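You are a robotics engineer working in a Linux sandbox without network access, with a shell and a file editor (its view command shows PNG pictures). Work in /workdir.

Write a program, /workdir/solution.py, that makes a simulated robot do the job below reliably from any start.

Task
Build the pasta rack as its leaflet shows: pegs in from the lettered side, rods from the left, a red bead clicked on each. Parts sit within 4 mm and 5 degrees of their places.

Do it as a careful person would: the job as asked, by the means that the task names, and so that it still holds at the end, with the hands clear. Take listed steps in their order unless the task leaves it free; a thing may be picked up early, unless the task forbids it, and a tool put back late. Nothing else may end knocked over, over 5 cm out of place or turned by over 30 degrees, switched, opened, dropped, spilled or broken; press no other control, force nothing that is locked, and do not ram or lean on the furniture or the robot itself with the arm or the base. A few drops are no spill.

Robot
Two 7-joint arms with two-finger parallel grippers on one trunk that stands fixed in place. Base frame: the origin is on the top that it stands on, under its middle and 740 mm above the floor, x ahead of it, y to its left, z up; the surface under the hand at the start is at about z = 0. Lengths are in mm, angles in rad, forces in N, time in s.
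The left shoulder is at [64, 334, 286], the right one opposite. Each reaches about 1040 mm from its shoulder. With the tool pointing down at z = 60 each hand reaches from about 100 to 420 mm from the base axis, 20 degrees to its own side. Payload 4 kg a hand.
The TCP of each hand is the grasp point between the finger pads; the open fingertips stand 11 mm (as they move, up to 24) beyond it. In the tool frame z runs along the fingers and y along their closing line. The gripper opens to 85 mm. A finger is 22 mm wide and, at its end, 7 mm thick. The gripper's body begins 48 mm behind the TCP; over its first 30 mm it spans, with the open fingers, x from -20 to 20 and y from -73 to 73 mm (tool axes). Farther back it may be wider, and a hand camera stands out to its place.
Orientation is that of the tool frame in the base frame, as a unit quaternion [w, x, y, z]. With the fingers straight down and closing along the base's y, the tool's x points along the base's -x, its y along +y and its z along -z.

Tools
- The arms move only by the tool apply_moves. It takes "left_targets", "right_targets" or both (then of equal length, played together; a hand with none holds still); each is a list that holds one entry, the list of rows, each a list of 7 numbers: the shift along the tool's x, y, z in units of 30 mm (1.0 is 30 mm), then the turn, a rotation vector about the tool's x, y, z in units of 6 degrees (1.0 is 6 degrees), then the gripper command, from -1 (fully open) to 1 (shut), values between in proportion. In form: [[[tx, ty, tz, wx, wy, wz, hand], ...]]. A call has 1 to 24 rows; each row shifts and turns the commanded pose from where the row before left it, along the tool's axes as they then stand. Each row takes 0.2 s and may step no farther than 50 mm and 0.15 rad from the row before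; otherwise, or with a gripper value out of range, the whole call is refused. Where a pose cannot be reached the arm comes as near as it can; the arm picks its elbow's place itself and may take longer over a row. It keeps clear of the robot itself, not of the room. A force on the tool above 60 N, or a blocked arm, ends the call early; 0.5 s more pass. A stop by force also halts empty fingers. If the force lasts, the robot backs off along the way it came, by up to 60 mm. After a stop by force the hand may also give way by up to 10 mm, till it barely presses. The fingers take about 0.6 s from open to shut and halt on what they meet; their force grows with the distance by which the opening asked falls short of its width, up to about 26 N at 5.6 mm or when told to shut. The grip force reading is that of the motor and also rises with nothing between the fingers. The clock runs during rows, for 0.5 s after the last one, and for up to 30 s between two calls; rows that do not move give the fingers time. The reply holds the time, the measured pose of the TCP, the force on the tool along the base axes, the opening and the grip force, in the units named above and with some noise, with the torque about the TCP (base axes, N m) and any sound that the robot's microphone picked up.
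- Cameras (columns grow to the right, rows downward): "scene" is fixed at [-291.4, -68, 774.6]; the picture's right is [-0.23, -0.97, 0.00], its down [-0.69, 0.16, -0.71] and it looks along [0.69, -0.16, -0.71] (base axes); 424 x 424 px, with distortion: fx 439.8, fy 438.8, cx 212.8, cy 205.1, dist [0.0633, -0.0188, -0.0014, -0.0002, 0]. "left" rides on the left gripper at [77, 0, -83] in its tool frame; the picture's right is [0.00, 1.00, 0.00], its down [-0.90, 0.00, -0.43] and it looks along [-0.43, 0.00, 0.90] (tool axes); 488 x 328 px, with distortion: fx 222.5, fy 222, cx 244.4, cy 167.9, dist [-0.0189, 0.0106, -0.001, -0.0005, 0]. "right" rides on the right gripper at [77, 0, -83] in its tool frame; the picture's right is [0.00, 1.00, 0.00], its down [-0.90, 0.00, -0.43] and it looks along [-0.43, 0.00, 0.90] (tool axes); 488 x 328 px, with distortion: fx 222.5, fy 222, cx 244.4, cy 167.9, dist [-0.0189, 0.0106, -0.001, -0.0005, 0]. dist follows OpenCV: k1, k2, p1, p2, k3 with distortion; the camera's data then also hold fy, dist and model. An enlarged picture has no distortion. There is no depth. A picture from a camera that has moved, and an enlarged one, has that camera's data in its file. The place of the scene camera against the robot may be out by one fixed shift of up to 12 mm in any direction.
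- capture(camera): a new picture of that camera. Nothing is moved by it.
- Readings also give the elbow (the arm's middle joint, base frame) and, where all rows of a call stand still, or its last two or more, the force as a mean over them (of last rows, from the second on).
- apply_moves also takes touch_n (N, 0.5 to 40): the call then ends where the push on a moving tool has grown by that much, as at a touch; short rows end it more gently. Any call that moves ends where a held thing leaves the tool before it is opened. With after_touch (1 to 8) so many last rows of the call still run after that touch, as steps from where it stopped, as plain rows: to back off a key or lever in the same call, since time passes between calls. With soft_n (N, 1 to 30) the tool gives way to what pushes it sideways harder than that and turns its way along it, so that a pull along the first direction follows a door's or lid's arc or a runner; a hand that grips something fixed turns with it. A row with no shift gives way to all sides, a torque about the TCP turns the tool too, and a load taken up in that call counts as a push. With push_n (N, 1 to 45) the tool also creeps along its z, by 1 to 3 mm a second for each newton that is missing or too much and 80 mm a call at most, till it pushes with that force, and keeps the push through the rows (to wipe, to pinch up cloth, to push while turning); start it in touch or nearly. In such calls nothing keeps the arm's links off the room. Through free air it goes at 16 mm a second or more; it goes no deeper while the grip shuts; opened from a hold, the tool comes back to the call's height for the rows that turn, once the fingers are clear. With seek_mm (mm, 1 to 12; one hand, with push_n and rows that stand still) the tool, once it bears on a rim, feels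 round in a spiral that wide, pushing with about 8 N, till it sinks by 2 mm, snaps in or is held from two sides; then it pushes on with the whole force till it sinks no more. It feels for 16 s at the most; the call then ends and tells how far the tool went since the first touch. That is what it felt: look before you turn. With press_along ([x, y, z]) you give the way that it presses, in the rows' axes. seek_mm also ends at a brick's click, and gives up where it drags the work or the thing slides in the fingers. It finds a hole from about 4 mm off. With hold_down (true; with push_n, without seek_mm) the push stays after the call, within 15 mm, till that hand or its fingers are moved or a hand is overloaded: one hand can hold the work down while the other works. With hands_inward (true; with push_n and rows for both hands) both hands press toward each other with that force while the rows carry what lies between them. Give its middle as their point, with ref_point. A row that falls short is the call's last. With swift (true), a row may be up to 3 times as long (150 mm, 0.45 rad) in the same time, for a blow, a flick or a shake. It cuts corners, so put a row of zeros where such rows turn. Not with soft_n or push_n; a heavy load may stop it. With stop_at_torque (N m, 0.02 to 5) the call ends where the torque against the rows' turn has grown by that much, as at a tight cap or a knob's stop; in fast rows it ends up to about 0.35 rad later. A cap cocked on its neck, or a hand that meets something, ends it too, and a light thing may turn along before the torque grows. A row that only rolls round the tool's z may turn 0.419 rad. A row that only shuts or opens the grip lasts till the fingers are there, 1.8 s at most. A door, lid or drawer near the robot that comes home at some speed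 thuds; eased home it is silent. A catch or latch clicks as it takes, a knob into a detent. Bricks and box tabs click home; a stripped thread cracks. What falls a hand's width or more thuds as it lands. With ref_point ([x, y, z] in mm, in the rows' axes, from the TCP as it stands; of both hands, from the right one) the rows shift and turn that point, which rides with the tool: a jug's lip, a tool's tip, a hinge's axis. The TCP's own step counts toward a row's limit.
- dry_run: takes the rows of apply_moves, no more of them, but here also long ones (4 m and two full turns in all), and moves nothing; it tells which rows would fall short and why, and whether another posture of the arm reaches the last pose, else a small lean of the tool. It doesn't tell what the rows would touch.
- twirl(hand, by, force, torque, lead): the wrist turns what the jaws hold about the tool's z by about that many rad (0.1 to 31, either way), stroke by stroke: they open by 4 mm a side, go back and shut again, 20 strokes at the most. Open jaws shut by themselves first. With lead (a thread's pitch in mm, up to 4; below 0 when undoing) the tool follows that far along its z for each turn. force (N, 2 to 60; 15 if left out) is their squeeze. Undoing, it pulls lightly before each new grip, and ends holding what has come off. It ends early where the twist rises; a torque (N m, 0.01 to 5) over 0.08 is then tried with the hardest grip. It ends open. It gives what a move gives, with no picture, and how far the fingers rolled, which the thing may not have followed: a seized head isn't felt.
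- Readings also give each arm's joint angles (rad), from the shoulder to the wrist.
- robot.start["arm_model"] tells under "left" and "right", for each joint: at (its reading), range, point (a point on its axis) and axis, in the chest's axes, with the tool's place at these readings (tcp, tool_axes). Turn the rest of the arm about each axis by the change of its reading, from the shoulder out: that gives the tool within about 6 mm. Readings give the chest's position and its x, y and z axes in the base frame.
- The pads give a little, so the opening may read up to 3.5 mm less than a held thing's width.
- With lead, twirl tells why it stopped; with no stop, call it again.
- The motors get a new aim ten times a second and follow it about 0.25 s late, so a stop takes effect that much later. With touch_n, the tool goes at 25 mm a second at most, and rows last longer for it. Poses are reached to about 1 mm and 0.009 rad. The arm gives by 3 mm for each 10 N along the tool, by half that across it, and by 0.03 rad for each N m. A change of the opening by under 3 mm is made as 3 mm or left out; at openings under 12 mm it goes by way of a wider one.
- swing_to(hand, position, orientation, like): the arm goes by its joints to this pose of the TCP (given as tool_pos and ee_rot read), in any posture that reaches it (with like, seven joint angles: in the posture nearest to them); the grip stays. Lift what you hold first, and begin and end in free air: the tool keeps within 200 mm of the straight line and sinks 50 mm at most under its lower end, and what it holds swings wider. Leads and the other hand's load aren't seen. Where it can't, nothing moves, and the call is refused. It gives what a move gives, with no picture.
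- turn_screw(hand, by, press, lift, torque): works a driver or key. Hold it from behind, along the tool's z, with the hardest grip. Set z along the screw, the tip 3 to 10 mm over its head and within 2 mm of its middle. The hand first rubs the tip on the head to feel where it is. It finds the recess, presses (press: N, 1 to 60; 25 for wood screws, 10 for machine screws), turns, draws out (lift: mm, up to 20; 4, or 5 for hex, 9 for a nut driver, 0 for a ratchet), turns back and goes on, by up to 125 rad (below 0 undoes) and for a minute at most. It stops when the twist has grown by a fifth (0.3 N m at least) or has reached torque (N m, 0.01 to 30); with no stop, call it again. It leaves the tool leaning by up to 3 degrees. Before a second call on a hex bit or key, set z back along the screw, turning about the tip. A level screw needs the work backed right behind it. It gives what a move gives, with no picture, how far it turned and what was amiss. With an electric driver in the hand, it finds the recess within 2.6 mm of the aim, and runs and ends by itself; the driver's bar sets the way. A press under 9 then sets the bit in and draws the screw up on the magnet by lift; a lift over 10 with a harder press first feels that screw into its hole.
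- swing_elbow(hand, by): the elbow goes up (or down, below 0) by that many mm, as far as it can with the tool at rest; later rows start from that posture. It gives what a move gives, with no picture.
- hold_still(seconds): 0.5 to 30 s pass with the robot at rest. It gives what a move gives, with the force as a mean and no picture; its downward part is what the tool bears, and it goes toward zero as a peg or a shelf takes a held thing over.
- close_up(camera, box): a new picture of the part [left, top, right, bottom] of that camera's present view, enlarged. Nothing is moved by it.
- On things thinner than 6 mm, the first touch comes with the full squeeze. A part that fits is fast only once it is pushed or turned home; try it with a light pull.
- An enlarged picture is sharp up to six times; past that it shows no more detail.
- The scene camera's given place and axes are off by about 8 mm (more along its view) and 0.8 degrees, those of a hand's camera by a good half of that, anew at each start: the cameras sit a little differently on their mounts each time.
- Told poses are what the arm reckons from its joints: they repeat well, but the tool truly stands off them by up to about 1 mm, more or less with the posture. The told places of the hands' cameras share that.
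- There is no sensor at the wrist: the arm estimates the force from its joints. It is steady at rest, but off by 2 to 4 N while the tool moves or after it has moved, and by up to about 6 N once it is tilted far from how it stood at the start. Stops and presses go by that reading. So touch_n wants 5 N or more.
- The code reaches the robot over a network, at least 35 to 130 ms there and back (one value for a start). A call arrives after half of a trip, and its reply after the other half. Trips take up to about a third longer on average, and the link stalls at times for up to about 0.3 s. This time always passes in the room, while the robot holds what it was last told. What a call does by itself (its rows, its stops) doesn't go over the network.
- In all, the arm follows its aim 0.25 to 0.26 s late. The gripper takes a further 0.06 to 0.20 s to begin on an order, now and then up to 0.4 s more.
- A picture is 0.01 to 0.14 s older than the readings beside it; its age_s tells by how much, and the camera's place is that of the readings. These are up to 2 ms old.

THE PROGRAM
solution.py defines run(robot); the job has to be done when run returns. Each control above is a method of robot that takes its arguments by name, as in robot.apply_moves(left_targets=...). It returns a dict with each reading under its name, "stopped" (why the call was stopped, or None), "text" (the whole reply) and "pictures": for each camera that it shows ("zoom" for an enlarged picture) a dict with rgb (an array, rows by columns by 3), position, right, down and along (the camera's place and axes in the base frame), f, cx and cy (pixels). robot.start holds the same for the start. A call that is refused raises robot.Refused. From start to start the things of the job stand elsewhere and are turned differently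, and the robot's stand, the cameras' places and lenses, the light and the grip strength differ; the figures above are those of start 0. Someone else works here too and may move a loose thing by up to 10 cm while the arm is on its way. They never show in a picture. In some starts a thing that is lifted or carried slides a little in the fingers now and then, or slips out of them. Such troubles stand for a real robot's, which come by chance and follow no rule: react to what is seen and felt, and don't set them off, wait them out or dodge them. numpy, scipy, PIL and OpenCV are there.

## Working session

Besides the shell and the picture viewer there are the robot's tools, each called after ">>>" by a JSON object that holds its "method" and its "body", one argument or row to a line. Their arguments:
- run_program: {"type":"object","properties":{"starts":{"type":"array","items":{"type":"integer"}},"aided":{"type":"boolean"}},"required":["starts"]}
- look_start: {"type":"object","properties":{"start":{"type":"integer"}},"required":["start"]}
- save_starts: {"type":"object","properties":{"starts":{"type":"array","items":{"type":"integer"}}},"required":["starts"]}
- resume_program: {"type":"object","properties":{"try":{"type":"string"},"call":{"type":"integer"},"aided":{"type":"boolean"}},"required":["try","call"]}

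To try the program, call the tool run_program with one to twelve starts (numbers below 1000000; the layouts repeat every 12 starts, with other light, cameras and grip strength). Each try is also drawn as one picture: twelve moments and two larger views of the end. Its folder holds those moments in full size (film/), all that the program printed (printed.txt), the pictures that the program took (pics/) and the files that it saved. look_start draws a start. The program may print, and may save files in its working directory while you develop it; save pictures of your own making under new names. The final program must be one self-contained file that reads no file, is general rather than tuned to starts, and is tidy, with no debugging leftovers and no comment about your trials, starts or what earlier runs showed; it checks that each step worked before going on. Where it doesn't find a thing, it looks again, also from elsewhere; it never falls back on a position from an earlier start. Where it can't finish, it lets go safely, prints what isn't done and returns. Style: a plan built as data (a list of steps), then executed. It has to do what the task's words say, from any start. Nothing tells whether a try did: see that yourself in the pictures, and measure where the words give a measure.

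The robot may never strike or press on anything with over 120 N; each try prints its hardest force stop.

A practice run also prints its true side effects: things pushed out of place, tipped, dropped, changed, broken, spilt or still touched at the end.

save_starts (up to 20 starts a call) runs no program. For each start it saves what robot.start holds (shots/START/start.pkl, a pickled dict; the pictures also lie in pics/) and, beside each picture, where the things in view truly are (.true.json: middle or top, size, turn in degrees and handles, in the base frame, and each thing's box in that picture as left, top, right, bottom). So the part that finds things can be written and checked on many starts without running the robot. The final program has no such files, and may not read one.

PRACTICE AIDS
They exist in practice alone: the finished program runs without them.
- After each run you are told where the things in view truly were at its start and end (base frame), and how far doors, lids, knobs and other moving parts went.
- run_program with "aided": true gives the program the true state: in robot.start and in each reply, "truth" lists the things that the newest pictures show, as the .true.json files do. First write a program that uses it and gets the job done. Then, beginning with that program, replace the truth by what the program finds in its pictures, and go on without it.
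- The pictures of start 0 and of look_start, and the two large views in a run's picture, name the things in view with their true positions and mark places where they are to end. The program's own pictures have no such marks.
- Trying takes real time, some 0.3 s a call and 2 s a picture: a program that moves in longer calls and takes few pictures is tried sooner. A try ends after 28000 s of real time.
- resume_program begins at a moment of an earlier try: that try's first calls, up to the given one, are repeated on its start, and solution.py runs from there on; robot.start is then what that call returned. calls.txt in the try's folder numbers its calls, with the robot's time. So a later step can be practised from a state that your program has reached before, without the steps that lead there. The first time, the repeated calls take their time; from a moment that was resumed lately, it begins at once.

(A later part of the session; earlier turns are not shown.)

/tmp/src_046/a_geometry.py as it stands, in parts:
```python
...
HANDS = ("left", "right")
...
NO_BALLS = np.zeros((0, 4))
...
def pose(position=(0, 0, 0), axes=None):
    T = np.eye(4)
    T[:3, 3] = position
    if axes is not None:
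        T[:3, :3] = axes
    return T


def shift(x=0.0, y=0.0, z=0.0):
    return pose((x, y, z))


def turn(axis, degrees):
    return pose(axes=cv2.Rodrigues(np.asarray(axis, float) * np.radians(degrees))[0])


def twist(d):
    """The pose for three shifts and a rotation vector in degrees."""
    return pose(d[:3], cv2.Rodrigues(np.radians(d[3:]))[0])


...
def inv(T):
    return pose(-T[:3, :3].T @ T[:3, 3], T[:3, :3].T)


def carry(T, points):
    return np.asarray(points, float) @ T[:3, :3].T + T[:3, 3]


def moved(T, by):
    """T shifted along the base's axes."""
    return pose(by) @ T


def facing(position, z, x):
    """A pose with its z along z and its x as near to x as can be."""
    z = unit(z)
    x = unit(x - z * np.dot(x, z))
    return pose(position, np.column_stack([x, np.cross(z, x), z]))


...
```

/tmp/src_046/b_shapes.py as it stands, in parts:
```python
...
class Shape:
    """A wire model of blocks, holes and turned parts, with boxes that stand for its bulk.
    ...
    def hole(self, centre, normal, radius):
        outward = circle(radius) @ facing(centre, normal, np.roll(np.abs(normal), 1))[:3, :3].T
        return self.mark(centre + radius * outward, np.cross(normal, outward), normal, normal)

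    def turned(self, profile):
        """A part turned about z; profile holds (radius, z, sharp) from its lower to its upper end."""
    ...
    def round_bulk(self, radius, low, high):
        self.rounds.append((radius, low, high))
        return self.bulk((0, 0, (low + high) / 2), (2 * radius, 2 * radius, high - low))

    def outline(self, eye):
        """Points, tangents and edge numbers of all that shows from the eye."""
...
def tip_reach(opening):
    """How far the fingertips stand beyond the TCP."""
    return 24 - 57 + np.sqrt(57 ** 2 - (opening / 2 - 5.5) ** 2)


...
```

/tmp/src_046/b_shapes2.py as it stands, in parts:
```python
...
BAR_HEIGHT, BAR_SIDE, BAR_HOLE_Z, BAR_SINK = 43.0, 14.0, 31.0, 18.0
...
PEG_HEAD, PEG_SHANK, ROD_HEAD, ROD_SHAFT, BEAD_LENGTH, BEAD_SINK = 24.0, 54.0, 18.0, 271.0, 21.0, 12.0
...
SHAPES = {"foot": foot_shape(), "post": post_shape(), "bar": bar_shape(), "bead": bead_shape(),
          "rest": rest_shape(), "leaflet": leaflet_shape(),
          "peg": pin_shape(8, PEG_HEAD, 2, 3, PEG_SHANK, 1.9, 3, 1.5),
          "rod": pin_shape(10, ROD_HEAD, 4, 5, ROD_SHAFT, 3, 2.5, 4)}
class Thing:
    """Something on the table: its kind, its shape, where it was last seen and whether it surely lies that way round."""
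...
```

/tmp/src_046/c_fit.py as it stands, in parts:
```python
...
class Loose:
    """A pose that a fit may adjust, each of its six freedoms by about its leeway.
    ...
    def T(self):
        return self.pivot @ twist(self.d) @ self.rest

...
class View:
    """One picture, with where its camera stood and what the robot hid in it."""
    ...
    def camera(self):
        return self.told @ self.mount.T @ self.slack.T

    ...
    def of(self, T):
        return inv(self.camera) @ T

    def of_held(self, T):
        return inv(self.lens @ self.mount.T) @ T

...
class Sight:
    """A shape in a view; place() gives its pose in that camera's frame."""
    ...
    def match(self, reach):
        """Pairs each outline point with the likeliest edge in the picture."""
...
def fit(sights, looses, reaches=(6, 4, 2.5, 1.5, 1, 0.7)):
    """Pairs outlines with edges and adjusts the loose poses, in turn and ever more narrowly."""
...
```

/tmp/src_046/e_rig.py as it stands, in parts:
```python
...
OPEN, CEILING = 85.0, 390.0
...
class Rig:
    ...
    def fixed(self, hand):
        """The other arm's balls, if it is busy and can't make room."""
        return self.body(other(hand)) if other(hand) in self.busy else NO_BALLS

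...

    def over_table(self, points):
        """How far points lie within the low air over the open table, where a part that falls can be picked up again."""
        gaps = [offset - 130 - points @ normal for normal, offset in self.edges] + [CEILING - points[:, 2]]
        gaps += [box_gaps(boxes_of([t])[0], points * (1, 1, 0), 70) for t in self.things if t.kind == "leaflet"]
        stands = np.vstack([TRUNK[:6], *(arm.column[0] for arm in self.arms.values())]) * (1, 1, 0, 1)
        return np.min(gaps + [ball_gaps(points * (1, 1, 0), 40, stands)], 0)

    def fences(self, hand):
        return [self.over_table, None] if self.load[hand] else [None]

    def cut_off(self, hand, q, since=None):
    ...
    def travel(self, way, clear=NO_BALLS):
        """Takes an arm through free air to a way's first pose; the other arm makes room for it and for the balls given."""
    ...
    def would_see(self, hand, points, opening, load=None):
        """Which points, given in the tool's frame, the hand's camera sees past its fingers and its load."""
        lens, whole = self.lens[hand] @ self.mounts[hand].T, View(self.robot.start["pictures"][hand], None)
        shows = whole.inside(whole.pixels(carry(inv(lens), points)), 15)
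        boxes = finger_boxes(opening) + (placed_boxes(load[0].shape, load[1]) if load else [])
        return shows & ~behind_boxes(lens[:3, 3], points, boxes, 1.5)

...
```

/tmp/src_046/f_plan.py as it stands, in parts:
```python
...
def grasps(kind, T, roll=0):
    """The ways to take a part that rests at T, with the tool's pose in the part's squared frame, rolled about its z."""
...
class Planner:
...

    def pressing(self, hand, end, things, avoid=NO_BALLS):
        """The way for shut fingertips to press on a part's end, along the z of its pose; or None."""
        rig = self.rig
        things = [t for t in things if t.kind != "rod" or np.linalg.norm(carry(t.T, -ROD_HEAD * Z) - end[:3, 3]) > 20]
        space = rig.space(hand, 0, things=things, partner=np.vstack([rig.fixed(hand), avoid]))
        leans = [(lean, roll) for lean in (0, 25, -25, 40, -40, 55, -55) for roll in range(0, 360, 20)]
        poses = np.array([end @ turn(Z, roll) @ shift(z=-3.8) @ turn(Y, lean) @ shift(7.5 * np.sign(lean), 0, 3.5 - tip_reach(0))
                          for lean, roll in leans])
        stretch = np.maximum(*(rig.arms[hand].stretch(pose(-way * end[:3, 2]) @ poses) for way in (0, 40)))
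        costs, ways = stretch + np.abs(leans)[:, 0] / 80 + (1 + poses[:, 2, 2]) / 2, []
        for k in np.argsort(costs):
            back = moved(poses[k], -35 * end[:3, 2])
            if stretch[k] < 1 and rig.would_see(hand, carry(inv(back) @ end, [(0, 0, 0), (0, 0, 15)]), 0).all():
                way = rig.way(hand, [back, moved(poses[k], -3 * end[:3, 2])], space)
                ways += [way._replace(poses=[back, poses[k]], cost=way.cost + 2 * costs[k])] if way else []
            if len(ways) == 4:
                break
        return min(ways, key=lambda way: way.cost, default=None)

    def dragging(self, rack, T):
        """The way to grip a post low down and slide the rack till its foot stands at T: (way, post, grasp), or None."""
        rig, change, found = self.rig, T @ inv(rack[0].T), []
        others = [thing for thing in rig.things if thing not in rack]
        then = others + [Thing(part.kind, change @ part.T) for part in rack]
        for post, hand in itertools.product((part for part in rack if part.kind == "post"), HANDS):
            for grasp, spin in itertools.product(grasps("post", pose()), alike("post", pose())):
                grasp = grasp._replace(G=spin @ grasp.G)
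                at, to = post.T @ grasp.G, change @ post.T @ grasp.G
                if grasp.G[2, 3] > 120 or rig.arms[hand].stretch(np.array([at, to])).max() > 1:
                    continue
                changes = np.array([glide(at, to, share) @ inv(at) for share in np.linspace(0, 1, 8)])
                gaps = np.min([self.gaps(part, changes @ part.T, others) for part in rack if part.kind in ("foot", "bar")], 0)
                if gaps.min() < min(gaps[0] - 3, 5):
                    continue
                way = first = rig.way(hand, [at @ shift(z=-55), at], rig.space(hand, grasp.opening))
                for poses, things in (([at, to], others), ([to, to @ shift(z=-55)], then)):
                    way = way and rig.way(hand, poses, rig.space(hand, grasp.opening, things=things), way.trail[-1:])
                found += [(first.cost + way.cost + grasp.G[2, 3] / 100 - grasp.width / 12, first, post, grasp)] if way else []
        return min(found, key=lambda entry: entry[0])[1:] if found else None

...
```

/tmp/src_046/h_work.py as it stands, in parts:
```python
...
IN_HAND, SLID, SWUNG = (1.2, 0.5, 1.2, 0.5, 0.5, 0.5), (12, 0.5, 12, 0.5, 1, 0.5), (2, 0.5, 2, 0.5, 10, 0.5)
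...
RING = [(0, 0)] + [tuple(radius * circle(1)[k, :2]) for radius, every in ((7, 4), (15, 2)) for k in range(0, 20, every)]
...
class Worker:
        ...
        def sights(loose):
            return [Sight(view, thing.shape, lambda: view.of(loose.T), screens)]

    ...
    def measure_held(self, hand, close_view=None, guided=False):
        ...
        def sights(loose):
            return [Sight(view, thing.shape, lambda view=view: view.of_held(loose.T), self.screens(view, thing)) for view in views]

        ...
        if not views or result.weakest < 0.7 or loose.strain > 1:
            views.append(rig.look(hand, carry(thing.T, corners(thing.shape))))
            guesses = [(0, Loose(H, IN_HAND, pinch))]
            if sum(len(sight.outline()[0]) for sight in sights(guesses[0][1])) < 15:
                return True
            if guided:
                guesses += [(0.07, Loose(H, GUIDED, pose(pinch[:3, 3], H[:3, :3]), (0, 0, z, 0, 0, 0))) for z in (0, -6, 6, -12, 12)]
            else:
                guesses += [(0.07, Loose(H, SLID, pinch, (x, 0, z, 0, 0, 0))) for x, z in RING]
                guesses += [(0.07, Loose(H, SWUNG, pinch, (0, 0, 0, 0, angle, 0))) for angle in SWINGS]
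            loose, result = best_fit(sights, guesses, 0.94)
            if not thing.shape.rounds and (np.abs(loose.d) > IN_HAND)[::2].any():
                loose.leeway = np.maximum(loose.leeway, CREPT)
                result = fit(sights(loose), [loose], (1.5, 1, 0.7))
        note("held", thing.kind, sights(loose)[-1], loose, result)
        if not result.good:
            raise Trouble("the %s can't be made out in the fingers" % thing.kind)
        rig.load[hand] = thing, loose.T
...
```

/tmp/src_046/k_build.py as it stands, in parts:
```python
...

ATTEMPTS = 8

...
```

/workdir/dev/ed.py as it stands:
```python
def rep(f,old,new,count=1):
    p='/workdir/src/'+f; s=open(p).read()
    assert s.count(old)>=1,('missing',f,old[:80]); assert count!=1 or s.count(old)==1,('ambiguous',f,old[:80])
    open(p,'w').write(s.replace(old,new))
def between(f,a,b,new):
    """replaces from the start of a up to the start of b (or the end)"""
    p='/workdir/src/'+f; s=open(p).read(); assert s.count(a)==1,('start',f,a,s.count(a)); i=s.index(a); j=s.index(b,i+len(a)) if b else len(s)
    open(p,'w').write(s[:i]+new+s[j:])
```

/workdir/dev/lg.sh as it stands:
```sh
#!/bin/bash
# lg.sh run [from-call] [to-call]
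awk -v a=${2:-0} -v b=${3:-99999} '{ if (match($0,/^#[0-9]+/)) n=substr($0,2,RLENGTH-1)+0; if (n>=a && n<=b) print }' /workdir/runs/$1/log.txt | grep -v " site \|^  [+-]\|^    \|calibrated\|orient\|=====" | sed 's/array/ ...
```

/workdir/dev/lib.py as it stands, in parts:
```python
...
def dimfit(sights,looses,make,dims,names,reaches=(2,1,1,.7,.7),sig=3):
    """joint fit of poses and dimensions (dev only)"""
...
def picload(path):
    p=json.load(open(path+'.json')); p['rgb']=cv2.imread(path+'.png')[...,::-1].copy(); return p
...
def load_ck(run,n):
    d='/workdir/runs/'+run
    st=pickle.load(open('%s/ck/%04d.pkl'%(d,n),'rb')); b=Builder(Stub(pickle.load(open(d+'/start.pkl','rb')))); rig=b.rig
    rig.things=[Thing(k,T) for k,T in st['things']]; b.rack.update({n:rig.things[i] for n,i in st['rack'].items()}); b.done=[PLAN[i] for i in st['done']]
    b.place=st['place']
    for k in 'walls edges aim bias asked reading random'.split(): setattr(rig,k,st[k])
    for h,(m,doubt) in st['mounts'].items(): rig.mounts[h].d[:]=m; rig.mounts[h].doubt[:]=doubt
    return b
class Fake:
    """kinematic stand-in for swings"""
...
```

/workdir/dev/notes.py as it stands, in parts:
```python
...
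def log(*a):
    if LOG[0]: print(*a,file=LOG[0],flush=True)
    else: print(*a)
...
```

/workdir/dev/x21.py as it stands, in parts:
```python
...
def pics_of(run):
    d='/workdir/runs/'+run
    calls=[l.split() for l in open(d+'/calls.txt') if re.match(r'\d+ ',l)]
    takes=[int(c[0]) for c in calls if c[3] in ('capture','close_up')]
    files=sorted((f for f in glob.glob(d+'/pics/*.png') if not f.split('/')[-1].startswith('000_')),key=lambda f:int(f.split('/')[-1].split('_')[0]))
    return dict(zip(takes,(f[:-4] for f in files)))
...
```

View /tmp/m.png

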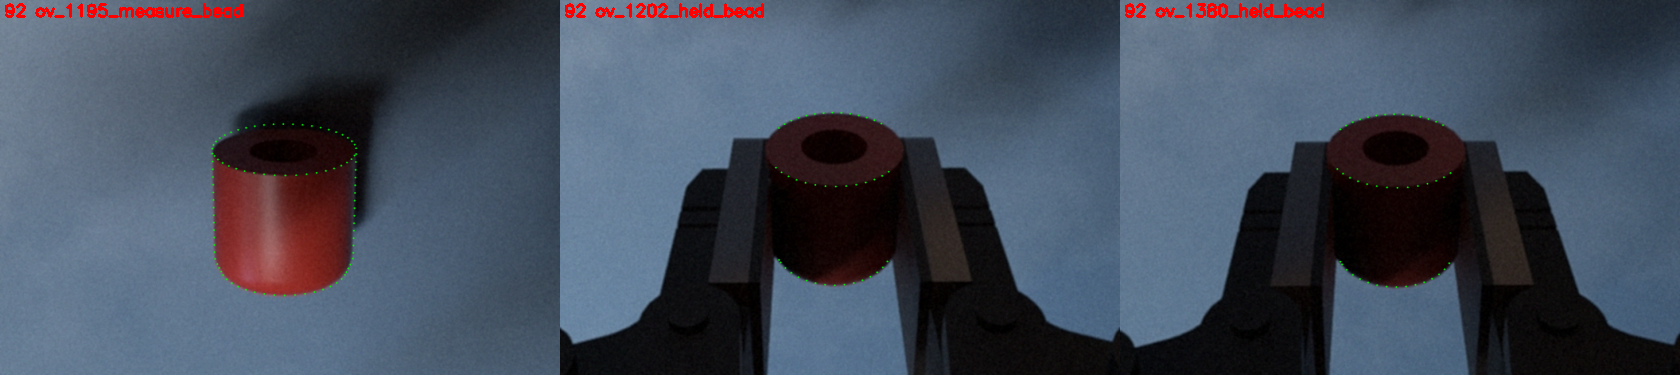

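```bash
cd /workdir; sed -n '1,/^if __name__/p' dev/x21.py; sed -n '42,50p' src/b_shapes2.py; grep -n "BEAD" src/b_shapes*.py | head -3; sed -n '1,40p' src/c_fit.py; grep -n "def lathe" -A22 src/b_shapes.py; grep -n "def round" -A22 src/b_shapes.py
```

```text
exec(open('/workdir/dev/lib.py').read())
import re,os
def pics_of(run):
    d='/workdir/runs/'+run
    calls=[l.split() for l in open(d+'/calls.txt') if re.match(r'\d+ ',l)]
    takes=[int(c[0]) for c in calls if c[3] in ('capture','close_up')]
    files=sorted((f for f in glob.glob(d+'/pics/*.png') if not f.split('/')[-1].startswith('000_')),key=lambda f:int(f.split('/')[-1].split('_')[0]))
    return dict(zip(takes,(f[:-4] for f in files)))
def cases(run):
    cks=sorted(int(os.path.basename(f)[:4]) for f in glob.glob('/workdir/runs/%s/ck/*.pkl'%run)); P=pics_of(run); cur=''
    for l in open('/workdir/runs/%s/log.txt'%run):
        m=re.match(r'#(\d+) STEP (.*) [\d.]+$',l)
        if m: cur=m.group(2)
        m=re.match(r'#(\d+) seated (rod \d)',l)
        if m and cur!=m.group(2)+' thread':
            n=int(m.group(1)); ck=min([c for c in cks if c>=n],default=cks[-1])
            yield n,m.group(2),ck,P[n]
def view_for(b,pic,n,ck):
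    rig=b.rig; p=picload(pic); out=[]
    for h in HANDS:
        d=np.linalg.norm(rig.eye(h)-p['position'])
        out.append((d,View(p,rig.mounts[h],h,rig.lens[h],rig.opening(h))))
    out.sort(key=lambda e:e[0])
    return [out[0][1]] if out[0][0]<3 else [o[1] for o in out]
if __name__=='__main__':
def bead_shape():
    """A bead along z, with its origin in the mouth of its hole."""
    profile = [(11, 0, 1), (11, BEAD_LENGTH - 3, 0), (10.1, BEAD_LENGTH - 0.9, 0), (8, BEAD_LENGTH, 0)]
    return Shape(1.5).turned(profile).round_bulk(11, 0, BEAD_LENGTH)


def rest_shape():
    """The stand on which the rods come, two rails and a spine; the rods lie along x."""
    shape = Shape(6).block((-80, 0, 7), (14, 220, 14)).block((80, 0, 7), (14, 220, 14))
src/b_shapes2.py:7:PEG_HEAD, PEG_SHANK, ROD_HEAD, ROD_SHAFT, BEAD_LENGTH, BEAD_SINK = 24.0, 54.0, 18.0, 271.0, 21.0, 12.0
src/b_shapes2.py:44:    profile = [(11, 0, 1), (11, BEAD_LENGTH - 3, 0), (10.1, BEAD_LENGTH - 0.9, 0), (8, BEAD_LENGTH, 0)]
src/b_shapes2.py:45:    return Shape(1.5).turned(profile).round_bulk(11, 0, BEAD_LENGTH)


# ------------------------------------------------------------------ pictures and edge fitting

class Loose:
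    """A pose that a fit may adjust, each of its six freedoms by about its leeway.

    The freedoms are along and about the axes of the pivot, a pose given like T itself.
    """

    def __init__(self, T, leeway, pivot=None, start=(0, 0, 0, 0, 0, 0)):
        self.pivot = T if pivot is None else pivot
        self.rest, self.leeway, self.d = inv(self.pivot) @ T, np.array(leeway, float), np.array(start, float)
        self.doubt = self.leeway.copy()

    @property
    def T(self):
        return self.pivot @ twist(self.d) @ self.rest

    @property
    def strain(self):
        return ((self.d / np.maximum(self.leeway, 1e-6)) ** 2).sum()


class View:
    """One picture, with where its camera stood and what the robot hid in it."""

    def __init__(self, picture, mount, hand=None, lens=None, opening=0.0, balls=NO_BALLS):
        self.rgb = np.asarray(picture["rgb"])
        self.height, self.width = self.rgb.shape[:2]
        axes = np.column_stack([picture["right"], picture["down"], picture["along"]])
        self.told = pose(picture["position"], Rotation.from_matrix(axes).as_matrix())
        self.f = np.array([picture["f"], picture.get("fy", picture["f"])], float)
        self.centre = np.array([picture["cx"], picture["cy"]], float) - 0.5
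        self.dist = picture.get("dist")
        self.mount, self.hand, self.lens, self.opening, self.balls = mount, hand, lens, opening, balls
        self.slack = Loose(np.eye(4), (0.4, 0.4, 0.4, 0.1, 0.1, 0.1))
        self.subject, self.blurred = None, {}

    @property
67:    def round_bulk(self, radius, low, high):
68-        self.rounds.append((radius, low, high))
69-        return self.bulk((0, 0, (low + high) / 2), (2 * radius, 2 * radius, high - low))
70-
71-    def outline(self, eye):
72-        """Points, tangents and edge numbers of all that shows from the eye."""
73-        marks = self.marks
74-        to_eye = unit(eye - marks[:, :3])
75-        a, b = marks[:, 6:9], marks[:, 9:12]
76-        facing_a, facing_b = (to_eye * a).sum(1), (to_eye * b).sum(1)
77-        rim = facing_a * facing_b < 0
78-        outward = unit(np.where(rim[:, None], a * np.abs(facing_b)[:, None] + b * np.abs(facing_a)[:, None], a + b))
79-        shows = rim | ((np.minimum(facing_a, facing_b) > 0.15) & (marks[:, 13] == 0))
80-        parts = [np.column_stack([marks[:, :3] + marks[:, 12:13] * outward, marks[:, 3:6], marks[:, 14]])[shows]]
81-        radius, z, across, along, number = self.flanks.T
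82-        cosine = (radius - along * (eye[2] - z) / across) / max(np.hypot(eye[0], eye[1]), 1e-6)
83-        for side in (-1, 1):
84-            angle = np.arctan2(eye[1], eye[0]) + side * np.arccos(np.clip(cosine, -1, 1))
85-            c, s = np.cos(angle), np.sin(angle)
86-            parts.append(np.column_stack([radius * c, radius * s, z, -along * c, -along * s, across,
87-                                          number + side / 4])[np.abs(cosine) < 1])
88-        marks = np.vstack(parts)
89-        points, keep = marks[:, :3], np.ones(len(marks), bool)
```

```bash
cd /workdir; cat > dev/x44.py <<'E'
exec(open('/workdir/dev/x21.py').read().split('if __name__')[0])
run='046_start92'; P=pics_of(run); b=load_ck(run,1158); rig=b.rig
def go(n,hand,pick):
    v=View(picload(P[n]),rig.mounts[hand],hand,rig.lens[hand],21.5)
    g=[g for g in grasps('bead',facing((0,0,11),X,Z)) if g.width==22 and np.abs(g.G[:3,3]-pick).max()<1]
    for g in g:
        H=inv(g.G); pinch=shift(z=tip_reach(22)-9)
        for lee in (IN_HAND,SLID):
            l=Loose(H,lee,pinch); r=fit([Sight(v,SHAPES['bead'],lambda: v.of_held(l.T),[])],[l]); print(n,r,l.d,l.strain)
go(1202,'right',(15,0,12)); go(1380,'right',(15,0,12)); go(1515,'right',(17,0,16))
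print(rig.mounts['right'].d)
E
OMP_NUM_THREADS=1 python dev/x44.py; W=150 dev/lg.sh 046_start92 1499 1539 | head -30
```

```text
1202 Fit(support=np.float64(0.9571775202434881), weakest=np.float64(0.9171728109136754), count=29) [ 2.15  0.02  2.56  0.   -0.   -0.  ] 7.752368431447336
1202 Fit(support=np.float64(0.9934959092802662), weakest=np.float64(0.9840126394687614), count=29) [ 0.56  0.09  4.72  0.   -0.   -0.01] 0.18823642188861403
1202 Fit(support=np.float64(0.8885697609246862), weakest=np.float64(0.7552789781003376), count=44) [-0.67  0.05  0.53  0.    0.   -0.01] 0.5197297669871268
1202 Fit(support=np.float64(0.9992580577759195), weakest=np.float64(0.9972627492752919), count=44) [-3.05  0.08  3.39 -0.   -0.43  0.  ] 0.3497703567932705
1380 Fit(support=np.float64(0.9742567643209477), weakest=np.float64(0.9479338968340001), count=29) [ 2.42  0.04  2.66  0.    0.   -0.  ] 8.991072873446207
1380 Fit(support=np.float64(0.9932697177002979), weakest=np.float64(0.983693186151181), count=29) [ 1.11  0.09  4.48  0.   -0.   -0.01] 0.18047135072246795
1380 Fit(support=np.float64(0.9339245046251644), weakest=np.float64(0.8539379028607245), count=44) [-0.53  0.03  0.73  0.   -0.06 -0.03] 0.5877949393814318
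1380 Fit(support=np.float64(0.9987736477688077), weakest=np.float64(0.9958862045362478), count=44) [-2.53  0.04  3.19  0.   -0.45 -0.02] 0.32299991152464935
1515 Fit(support=np.float64(0.9174528340790707), weakest=np.float64(0.8686778261315707), count=31) [-0.45  0.15  0.86 -0.01  0.07  0.  ] 0.7560095367409289
1515 Fit(support=np.float64(0.9980981666479345), weakest=np.float64(0.9940439606807466), count=31) [-2.61  0.14  3.43 -0.01  0.01 -0.02] 0.21150601100604308
1515 Fit(support=np.float64(0.5628824428721527), weakest=np.float64(0.4918049353967699), count=43) [-1.75 -0.   -1.22  0.   -0.   -0.  ] 3.177021008590518
1515 Fit(support=np.float64(0.663810969040065), weakest=np.float64(0.6057866503155883), count=43) [-2.28 -0.03 -1.17  0.    0.04 -0.  ] 0.05005988399258918
[-3.09 -0.27 -7.03  0.23  0.17  0.25]
#1499 fetch bead 4 ('right', 15, ([17., -0., 16.]), ([402., 135., 11.]))
#1508 measure bead sup 0.96 0.94 n 76 [ 0.86 -3.38 -0. 0. 0. 0.73] 
#1509 ground (0, '')
#1512 grip t=2375.3 pos [405. 129.6 28.5] F [-0.5 0.6 -2. ] open 21.5 32.8 
#1514 lifted t=2378.0 pos [405.2 129.2 98.4] F [-3. -1. -2.8] open 21.5 32.8 
#1515 held bead sup 1.00 0.99 n 31 [-2.73 0.14 3.8 -0.01 0.01 -0.02] WIDE
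#1518 measure foot sup 0.89 0.81 n 293 [ 0.7 -1.62 0. 0. 0. 0.29] 
#1523 measure bar sup 0.96 0.90 n 166 [ 1.26 0.12 -0.16 0.12 0.17 0.18] 
#1525 backed t=2395.3 pos [309. 434.9 262.8] F [ 1.2 2.8 -0.2] open 0.0 22.8 
#1526 measure bar sup 0.97 0.92 n 172 [ 2.04 -0.35 -0.14 0.09 0.31 -0.16] 
#1528 measure bar sup 0.94 0.64 n 90 [-0.42 0.06 -0.47 -0.09 0.55 -0.8 ] 
#1528 held bead sup 1.00 1.00 n 31 [-0.14 0.08 -0.07 -0.01 -0. -0.02] 
#1530 set 1.9 of 14.8 t=2401.7 pos [313.4 117.6 282.2] F [-1.3 0.1 -1.8] open 21.5 32.6 
#1531 press 1.9 t=2402.8 pos [313.5 117.7 282.5] F [-1.1 -3.8 -2.1] open 21.5 32.5 
#1531 other t=2402.8 pos [308.9 434.7 262.7] F [ 1.2 6. -0.1] open 0.0 22.8 
#1532 press 1.5 t=2403.8 pos [313.6 118.1 281.8] F [-1.2 -7.1 -1.3] open 21.5 33.1 
#1532 other t=2403.8 pos [308.7 434.8 262.7] F [1.5 7.8 0.4] open 0.0 23.2 
#1533 press 1.4 t=2404.8 pos [314.3 118.3 282. ] F [-2.3 -9.8 -1.3] open 21.5 32.4 
#1533 other t=2404.8 pos [308.9 434.7 262.5] F [ 1.1 11.2 1.3] open 0.0 23.3 
#1534 press 1.0 t=2405.9 pos [314.6 118.7 281.8] F [ -2.8 -10.9 -1.3] open 21.5 33.0 | None | ['heard: snap']
#1534 other t=2405.9 pos [308.9 433.8 262.4] F [ 1.5 14.5 2. ] open 0.0 23.1 | None | ['heard: snap']
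#1535 eased 0.6 t=2407.1 pos [313.4 118.9 282.9] F [-1.3 -1. -2.7] open 21.5 33.4 
#1539 measure bead sup 1.00 0.99 n 77 [-2.97 0.01 0.87 -0.14 -0.01 -0. ] 
#1539 seated bead 4 (True, ([-2.97, 0.01, 0.87, -0.14, -0.01, -0. ]), ([-3.43, -0.31, 1.06, -0. , -0.11, -0. ]))
#1539 STEP bead 5 click 2410.8
```

```bash
cd /workdir; cat > dev/x45.py <<'E'
exec(open('/workdir/dev/x21.py').read().split('if __name__')[0])
def make(d):
    R,L,c=d
    return {'b':Shape(1.5).turned([(R,0,1),(R,L-c,0),(R-.3*c,L-.3*c,0),(R-c,L,0)]).round_bulk(R,0,L)}
for run in ('046_start92','046_start84','046_start89','046_start91'):
  P=pics_of(run); L=open('/workdir/runs/%s/log.txt'%run).read().splitlines()
  cks=sorted(int(os.path.basename(f)[:4]) for f in glob.glob('/workdir/runs/%s/ck/*.pkl'%run)); b=load_ck(run,cks[-1]); rig=b.rig
  for l in L:
    m=re.match(r'#(\d+) study .*array\(\[(.*)\]\)',l)
    if not m: continue
    n=int(m[1]); T=twist(np.array(eval(m[2]))); sights=[];looses=[]
    for k in [k for k in P if n-22<k<=n+22]:
        best=None
        for h in HANDS:
            v=View(picload(P[k]),rig.mounts[h],h,rig.lens[h],34)
            if np.linalg.norm(v.camera[:3,3]-T[:3,3])>380 or v.f[0]<600: continue
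            lo=Loose(T,(4,4,0,0,0,5),pose(Thing('bead',T).middle)); s=Sight(v,SHAPES['bead'],lambda v=v,lo=lo: v.of(lo.T),[])
            if len(s.outline()[0])<60: continue
            r=fit([s],[lo])
            if r.support>.85 and (not best or r.support>best[0]): best=(r.support,s,lo)
        if best: best[1].key='b'; sights.append(best[1]); looses.append(best[2])
    print(run,n,'lying' if abs(T[2,2])<.5 else 'standing',len(sights))
    if sights: dimfit(sights,looses,make,(11,21,3),('R','L','c'),sig=2)
E
OMP_NUM_THREADS=1 python dev/x45.py 2>&1 | tr '\n' ' ' | sed 's/046_/\n046_/g; s/np.float64//g; s/support Fit([^ ]* [^ ]* [^ ]*//g'
```

```text
046_start92 1048 standing 3    R 10.57 +- 0.32   L 20.43 +- 0.70   c 0.80 +- 1.51 
046_start92 1168 standing 3    R 10.69 +- 0.33   L 19.84 +- 0.70   c 0.60 +- 1.52 
046_start92 1356 lying 5    R 10.59 +- 0.19   L 20.99 +- 0.32   c 3.15 +- 0.73 
046_start92 1489 lying 5    R 10.93 +- 0.27   L 20.63 +- 0.40   c 2.94 +- 0.97 
046_start84 1398 standing 4    R 10.92 +- 0.17   L 21.10 +- 1.39   c 2.06 +- 1.53 
046_start84 1406 standing 3    R 11.06 +- 0.22   L 20.44 +- 1.57   c 3.26 +- 1.61 
046_start84 1413 standing 3    R 10.70 +- 0.27   L 21.39 +- 1.57   c 2.70 +- 1.62 
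046_start84 1420 standing 2    R 10.91 +- 0.32   L 21.01 +- 1.25   c 1.91 +- 1.60 
046_start84 1631 lying 3    R 10.66 +- 0.27   L 21.27 +- 0.48   c 2.76 +- 1.05 
046_start84 1731 lying 4    R 11.18 +- 0.27   L 20.80 +- 0.46   c 4.27 +- 1.11 
046_start84 1828 lying 3    R 10.93 +- 0.19   L 21.05 +- 0.42   c 3.42 +- 0.90 
046_start89 981 lying 3    R 10.79 +- 0.25   L 20.89 +- 0.39   c 2.60 +- 0.79 
046_start91 933 standing 2    R 11.07 +- 0.32   L 19.68 +- 1.30   c 1.85 +- 1.64 
046_start91 1099 lying 4    R 10.61 +- 0.21   L 21.32 +- 0.41   c 3.19 +- 0.89 
046_start91 1311 lying 5    R 10.77 +- 0.21   L 20.49 +- 0.45   c 2.82 +- 1.03 
```

```bash
cd /workdir; cat > /tmp/e4.py <<'E'
import sys; sys.path.insert(0,'/workdir/dev')
from ed import *
rep('b_shapes2.py','''    """A bead along z, with its origin in the mouth of its hole."""
    profile = [(11, 0, 1), (11, BEAD_LENGTH - 3, 0), (10.1, BEAD_LENGTH - 0.9, 0), (8, BEAD_LENGTH, 0)]
''','''    """A bead along z, with its origin in the mouth of its hole; being dark, it looks a little smaller than it is."""
    profile = [(10.8, 0.1, 1), (10.8, BEAD_LENGTH - 3.1, 0), (9.9, BEAD_LENGTH - 1, 0), (7.8, BEAD_LENGTH - 0.1, 0)]
''')
rep('h_work.py','''                guesses += [(0.07, Loose(H, SLID, pinch, (x, 0, z, 0, 0, 0))) for x, z in RING]
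''','''                guesses += [(0.13 if thing.kind == "bead" else 0.07, Loose(H, SLID, pinch, (x, 0, z, 0, 0, 0))) for x, z in RING]
''')
between('f_plan.py','    def pressing(self','    def dragging(','''    def pressing(self, hand, end, things, avoid=NO_BALLS, leans=(0, 25, 40, 55), lead_in=((0, 0, -35),)):
        """The way for shut fingertips to press on a part's end, along the z of its pose, by some shifts from there; or None."""
        rig, shifts = self.rig, np.array([*lead_in, (0, 0, -3)]) @ end[:3, :3].T
        things = [t for t in things if t.kind != "rod" or np.linalg.norm(carry(t.T, -ROD_HEAD * Z) - end[:3, 3]) > 20]
        space = rig.space(hand, 0, things=things, partner=np.vstack([rig.fixed(hand), avoid]))
        leans = [(lean, roll) for lean in sorted({*leans, *np.negative(leans)}) for roll in range(0, 360, 20)]
        poses = np.array([end @ turn(Z, roll) @ shift(z=-3.8) @ turn(Y, lean) @ shift(7.5 * np.sign(lean), 0, 3.5 - tip_reach(0))
                          for lean, roll in leans])
        stretch = np.maximum(*(rig.arms[hand].stretch(pose(by) @ poses) for by in shifts[[0, -1]]))
        costs, ways = stretch + np.abs(leans)[:, 0] / 80 + (1 + poses[:, 2, 2]) / 2, []
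        for k in np.argsort(costs):
            path = [moved(poses[k], by) for by in shifts]
            if stretch[k] < 1 and rig.would_see(hand, carry(inv(path[0]) @ end, [(0, 0, 0), (0, 0, 15)]), 0).all():
                way = rig.way(hand, path, space)
                ways += [way._replace(poses=[*path[:-1], poses[k]], cost=way.cost + 2 * costs[k])] if way else []
            if len(ways) == 4:
                break
        return min(ways, key=lambda way: way.cost, default=None)

    def nudging(self, bar, side, y):
        """The way for shut fingertips to dip in between two rods and push a cross bar outward, to that side; or None."""
        end = bar.T @ facing((-side * BAR_SIDE, y, BAR_HEIGHT - 6), side * X, Z)
        ways = (self.pressing(hand, end, self.rig.things, leans=(60, 75, 88), lead_in=((40, 0, -8), (0, 0, -8))) for hand in HANDS)
        return min(filter(None, ways), key=lambda way: way.cost, default=None)

''')
rep('e_rig.py','''    def over_table(self, points):
        """How far points lie within the low air over the open table, where a part that falls can be picked up again."""
        gaps = [offset - 130 - points @ normal for normal, offset in self.edges] + [CEILING - points[:, 2]]
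''','''    def over_table(self, slope, points):
        """How far points lie within the low air over the open table, where a part that falls can be picked up again.

        The higher they are, the farther they should be from the table's edges, by that slope.
        """
        margin = 130 + slope * (points[:, 2] - 100)
        gaps = [offset - margin - points @ normal for normal, offset in self.edges] + [CEILING - points[:, 2]]
''')
rep('e_rig.py','''        return [self.over_table, None] if self.load[hand] else [None]
''','''        """The bounds for a hand's routes, from the strictest to none."""
        slopes = () if not self.load[hand] else (0.8, 0) if self.load[hand][0].kind == "bead" else (0,)
        return [functools.partial(self.over_table, slope) for slope in slopes] + [None]
''')
rep('k_build.py','ATTEMPTS = 8','ATTEMPTS = 12')
E
python /tmp/e4.py; cat > dev/x46.py <<'E'
exec(open('/workdir/dev/lib.py').read())
import os
for run in sorted(glob.glob('/workdir/runs/046_start*')):
    run=run.split('/')[-1]
    cks=sorted(int(os.path.basename(f)[:4]) for f in glob.glob('/workdir/runs/%s/ck/*.pkl'%run)); b=load_ck(run,cks[-1]); rig=b.rig; Fake(rig)
    out=[]; t=time.time()
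    for name,side in (('left cross bar',-1),('right cross bar',1)):
        for y in (-66,66):
            w=b.planner.nudging(b.rack[name],side,y)
            if not w: out.append('NONE'); continue
            rig.reading=dict(rig.reading); rig.reading[w.hand+'_grip_width']=0
            n=rig.robot.n
            try: rig.travel(w)
            except Trouble as e: out.append(str(e))
            z=b.rack['foot'].T[:3,:3].T@w.poses[0][:3,2]
            out.append('%s %.1f (%.2f %.2f) %d'%(w.hand[0],w.cost,z[0],z[1],rig.robot.n-n))
    print(run,' | '.join(out),'%.0fs'%(time.time()-t))
E
OMP_NUM_THREADS=1 python dev/x46.py; cat dev/x30.py | head -40
```

```text
046_start84 r 3.8 (-0.50 0.01) 5 | r 3.7 (-0.50 0.01) 1 | r 3.8 (0.50 0.00) 3 | r 3.7 (0.25 0.00) 1 1s
046_start85 r 4.0 (-0.50 0.30) 3 | r 3.7 (-0.50 0.30) 1 | l 3.9 (0.50 -0.29) 5 | l 3.3 (0.50 0.00) 1 1s
046_start86 r 4.0 (-0.50 0.01) 4 | r 3.4 (-0.50 0.01) 1 | l 3.8 (0.50 -0.00) 4 | l 3.5 (0.50 -0.00) 1 1s
046_start87 l 4.1 (-0.51 0.01) 2 | l 3.8 (-0.51 0.01) 1 | l 3.8 (0.50 -0.30) 2 | l 3.4 (0.50 -0.00) 1 1s
046_start88 r 3.7 (-0.50 0.01) 2 | r 3.9 (-0.50 0.31) 1 | l 3.7 (0.49 -0.31) 4 | l 3.3 (0.49 -0.01) 1 1s
046_start89 r 4.3 (-0.50 0.30) 4 | l 3.7 (-0.50 0.01) 6 | l 3.6 (0.49 -0.31) 3 | l 3.2 (0.49 -0.01) 1 1s
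046_start90 r 3.5 (-0.50 0.00) 3 | r 3.3 (-0.50 0.00) 1 | l 4.0 (0.49 -0.00) 5 | l 3.4 (0.49 0.29) 2 1s
046_start91 r 3.8 (-0.50 0.29) 4 | l 3.7 (-0.50 -0.00) 6 | l 3.6 (0.47 -0.30) 2 | l 3.2 (0.47 -0.00) 1 1s
046_start92 l 4.2 (-0.27 -0.33) 1 | l 3.3 (-0.50 0.00) 1 | l 4.7 (0.49 -0.30) 2 | l 3.4 (0.49 -0.30) 1 1s
046_start93 r 3.7 (-0.50 -0.00) 3 | r 3.6 (-0.50 0.30) 1 | l 3.9 (0.49 -0.30) 5 | l 3.2 (0.49 -0.00) 1 1s
046_start94 r 3.6 (-0.50 -0.29) 3 | r 3.4 (-0.50 0.00) 1 | l 3.8 (0.49 -0.30) 5 | l 3.2 (0.49 -0.01) 1 1s
046_start95 r 3.8 (-0.50 0.30) 3 | r 3.6 (-0.50 0.30) 1 | l 4.1 (0.49 -0.30) 4 | l 3.2 (0.50 -0.01) 1 1s
exec(open('/workdir/dev/lib.py').read())
import os,re
def carries(run,kinds):
    for l in open('runs/%s/log.txt'%run):
        m=re.match(r'#(\d+) STEP (.*) (\w+) [\d.]+$',l)
        if not m or m.group(3) in('survey','stand','check','feed'): continue
        b=load_ck(run,int(m.group(1))); step=b.to_do()[0]
        if step.kind in kinds: yield b,step,int(m.group(1))
if __name__=='__main__':
  for run in sys.argv[2:]:
    out=[]
    for b,step,n in carries(run,sys.argv[1].split(',')):
        rig=b.rig; target=b.fitter.seat(step); rack=list(b.rack.values())
        found=[(*w,p) for p in b.loose(step.kind) for w in [b.planner.direct(step,target,p,rig.things,rack)] if w]
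        if not found: continue
        _,pick,T,grasp,part=min(found,key=lambda e:e[0]); h=pick.hand
        rig.reading=dict(rig.reading); rig.reading[h+'_joint angles']=list(pick.trail[-1]); rig.reading[h+'_grip_width']=grasp.width
        rig.load[h]=(part,inv(grasp.G)); way=b.planner.fit_way(step,h,grasp,target,rig.things,rack,NO_BALLS,rig.joints(h))
        if not way: continue
        t=time.time(); sp=rig.space(h,load=rig.load[h]); route=sp.route(pick.trail[-1],way.trail[0],rig.random,fence=rig.over_table)
        if not route: out.append('%s:none %.0fs'%(step.kind,time.time()-t)); continue
        q=np.vstack([np.linspace(a,c,30) for a,c in zip(route,route[1:])]); p=rig.arms[h].tool(q)[:,:3,3]
        L=[t_ for t_ in rig.things if t_.kind=='leaflet'][0]; lp=np.abs(carry(inv(L.T),p)[:,:2]-(0,0))-(210,96)
        edge=min((o-p@n_).min() for n_,o in rig.edges); leaf=(np.linalg.norm(np.maximum(lp,0),axis=1)+np.minimum(lp.max(1),0)).min()
        out.append('%s dq%.1f len%d z%d e%d l%d %.0fs'%(step.kind,sum(np.abs(a-c).max() for a,c in zip(route,route[1:])),np.linalg.norm(np.diff(p,axis=0),axis=1).sum(),p[:,2].max(),edge,leaf,time.time()-t))
    print(run,' | '.join(out),flush=True)
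```

```bash
cd /workdir; wc -l src/*.py; cat dev/b.sh; cat dev/build.sh
```

```text
    99 src/a_geometry.py
   126 src/b_shapes.py
    89 src/b_shapes2.py
   248 src/c_fit.py
   306 src/d_arms.py
   340 src/e_rig.py
   460 src/f_plan.py
   199 src/g_chart.py
   216 src/h_work.py
   244 src/i_survey.py
   399 src/j_fit.py
   322 src/k_build.py
  3048 total
#!/bin/bash
# b.sh [run-folder call]: the development build, resumed from a checkpoint if one is given
cd /workdir; dev/build.sh dev/proto.py dev/notes.py dev/y2.py
if [ -n "$1" ]; then echo "RESUME=('/workdir/runs/$1',$2)" >> solution.py; fi
#!/bin/bash
# build.sh [extra files]: joins the sources into solution.py
cd /workdir; cat src/*.py "$@" > solution.py; python3 -m py_compile solution.py
```

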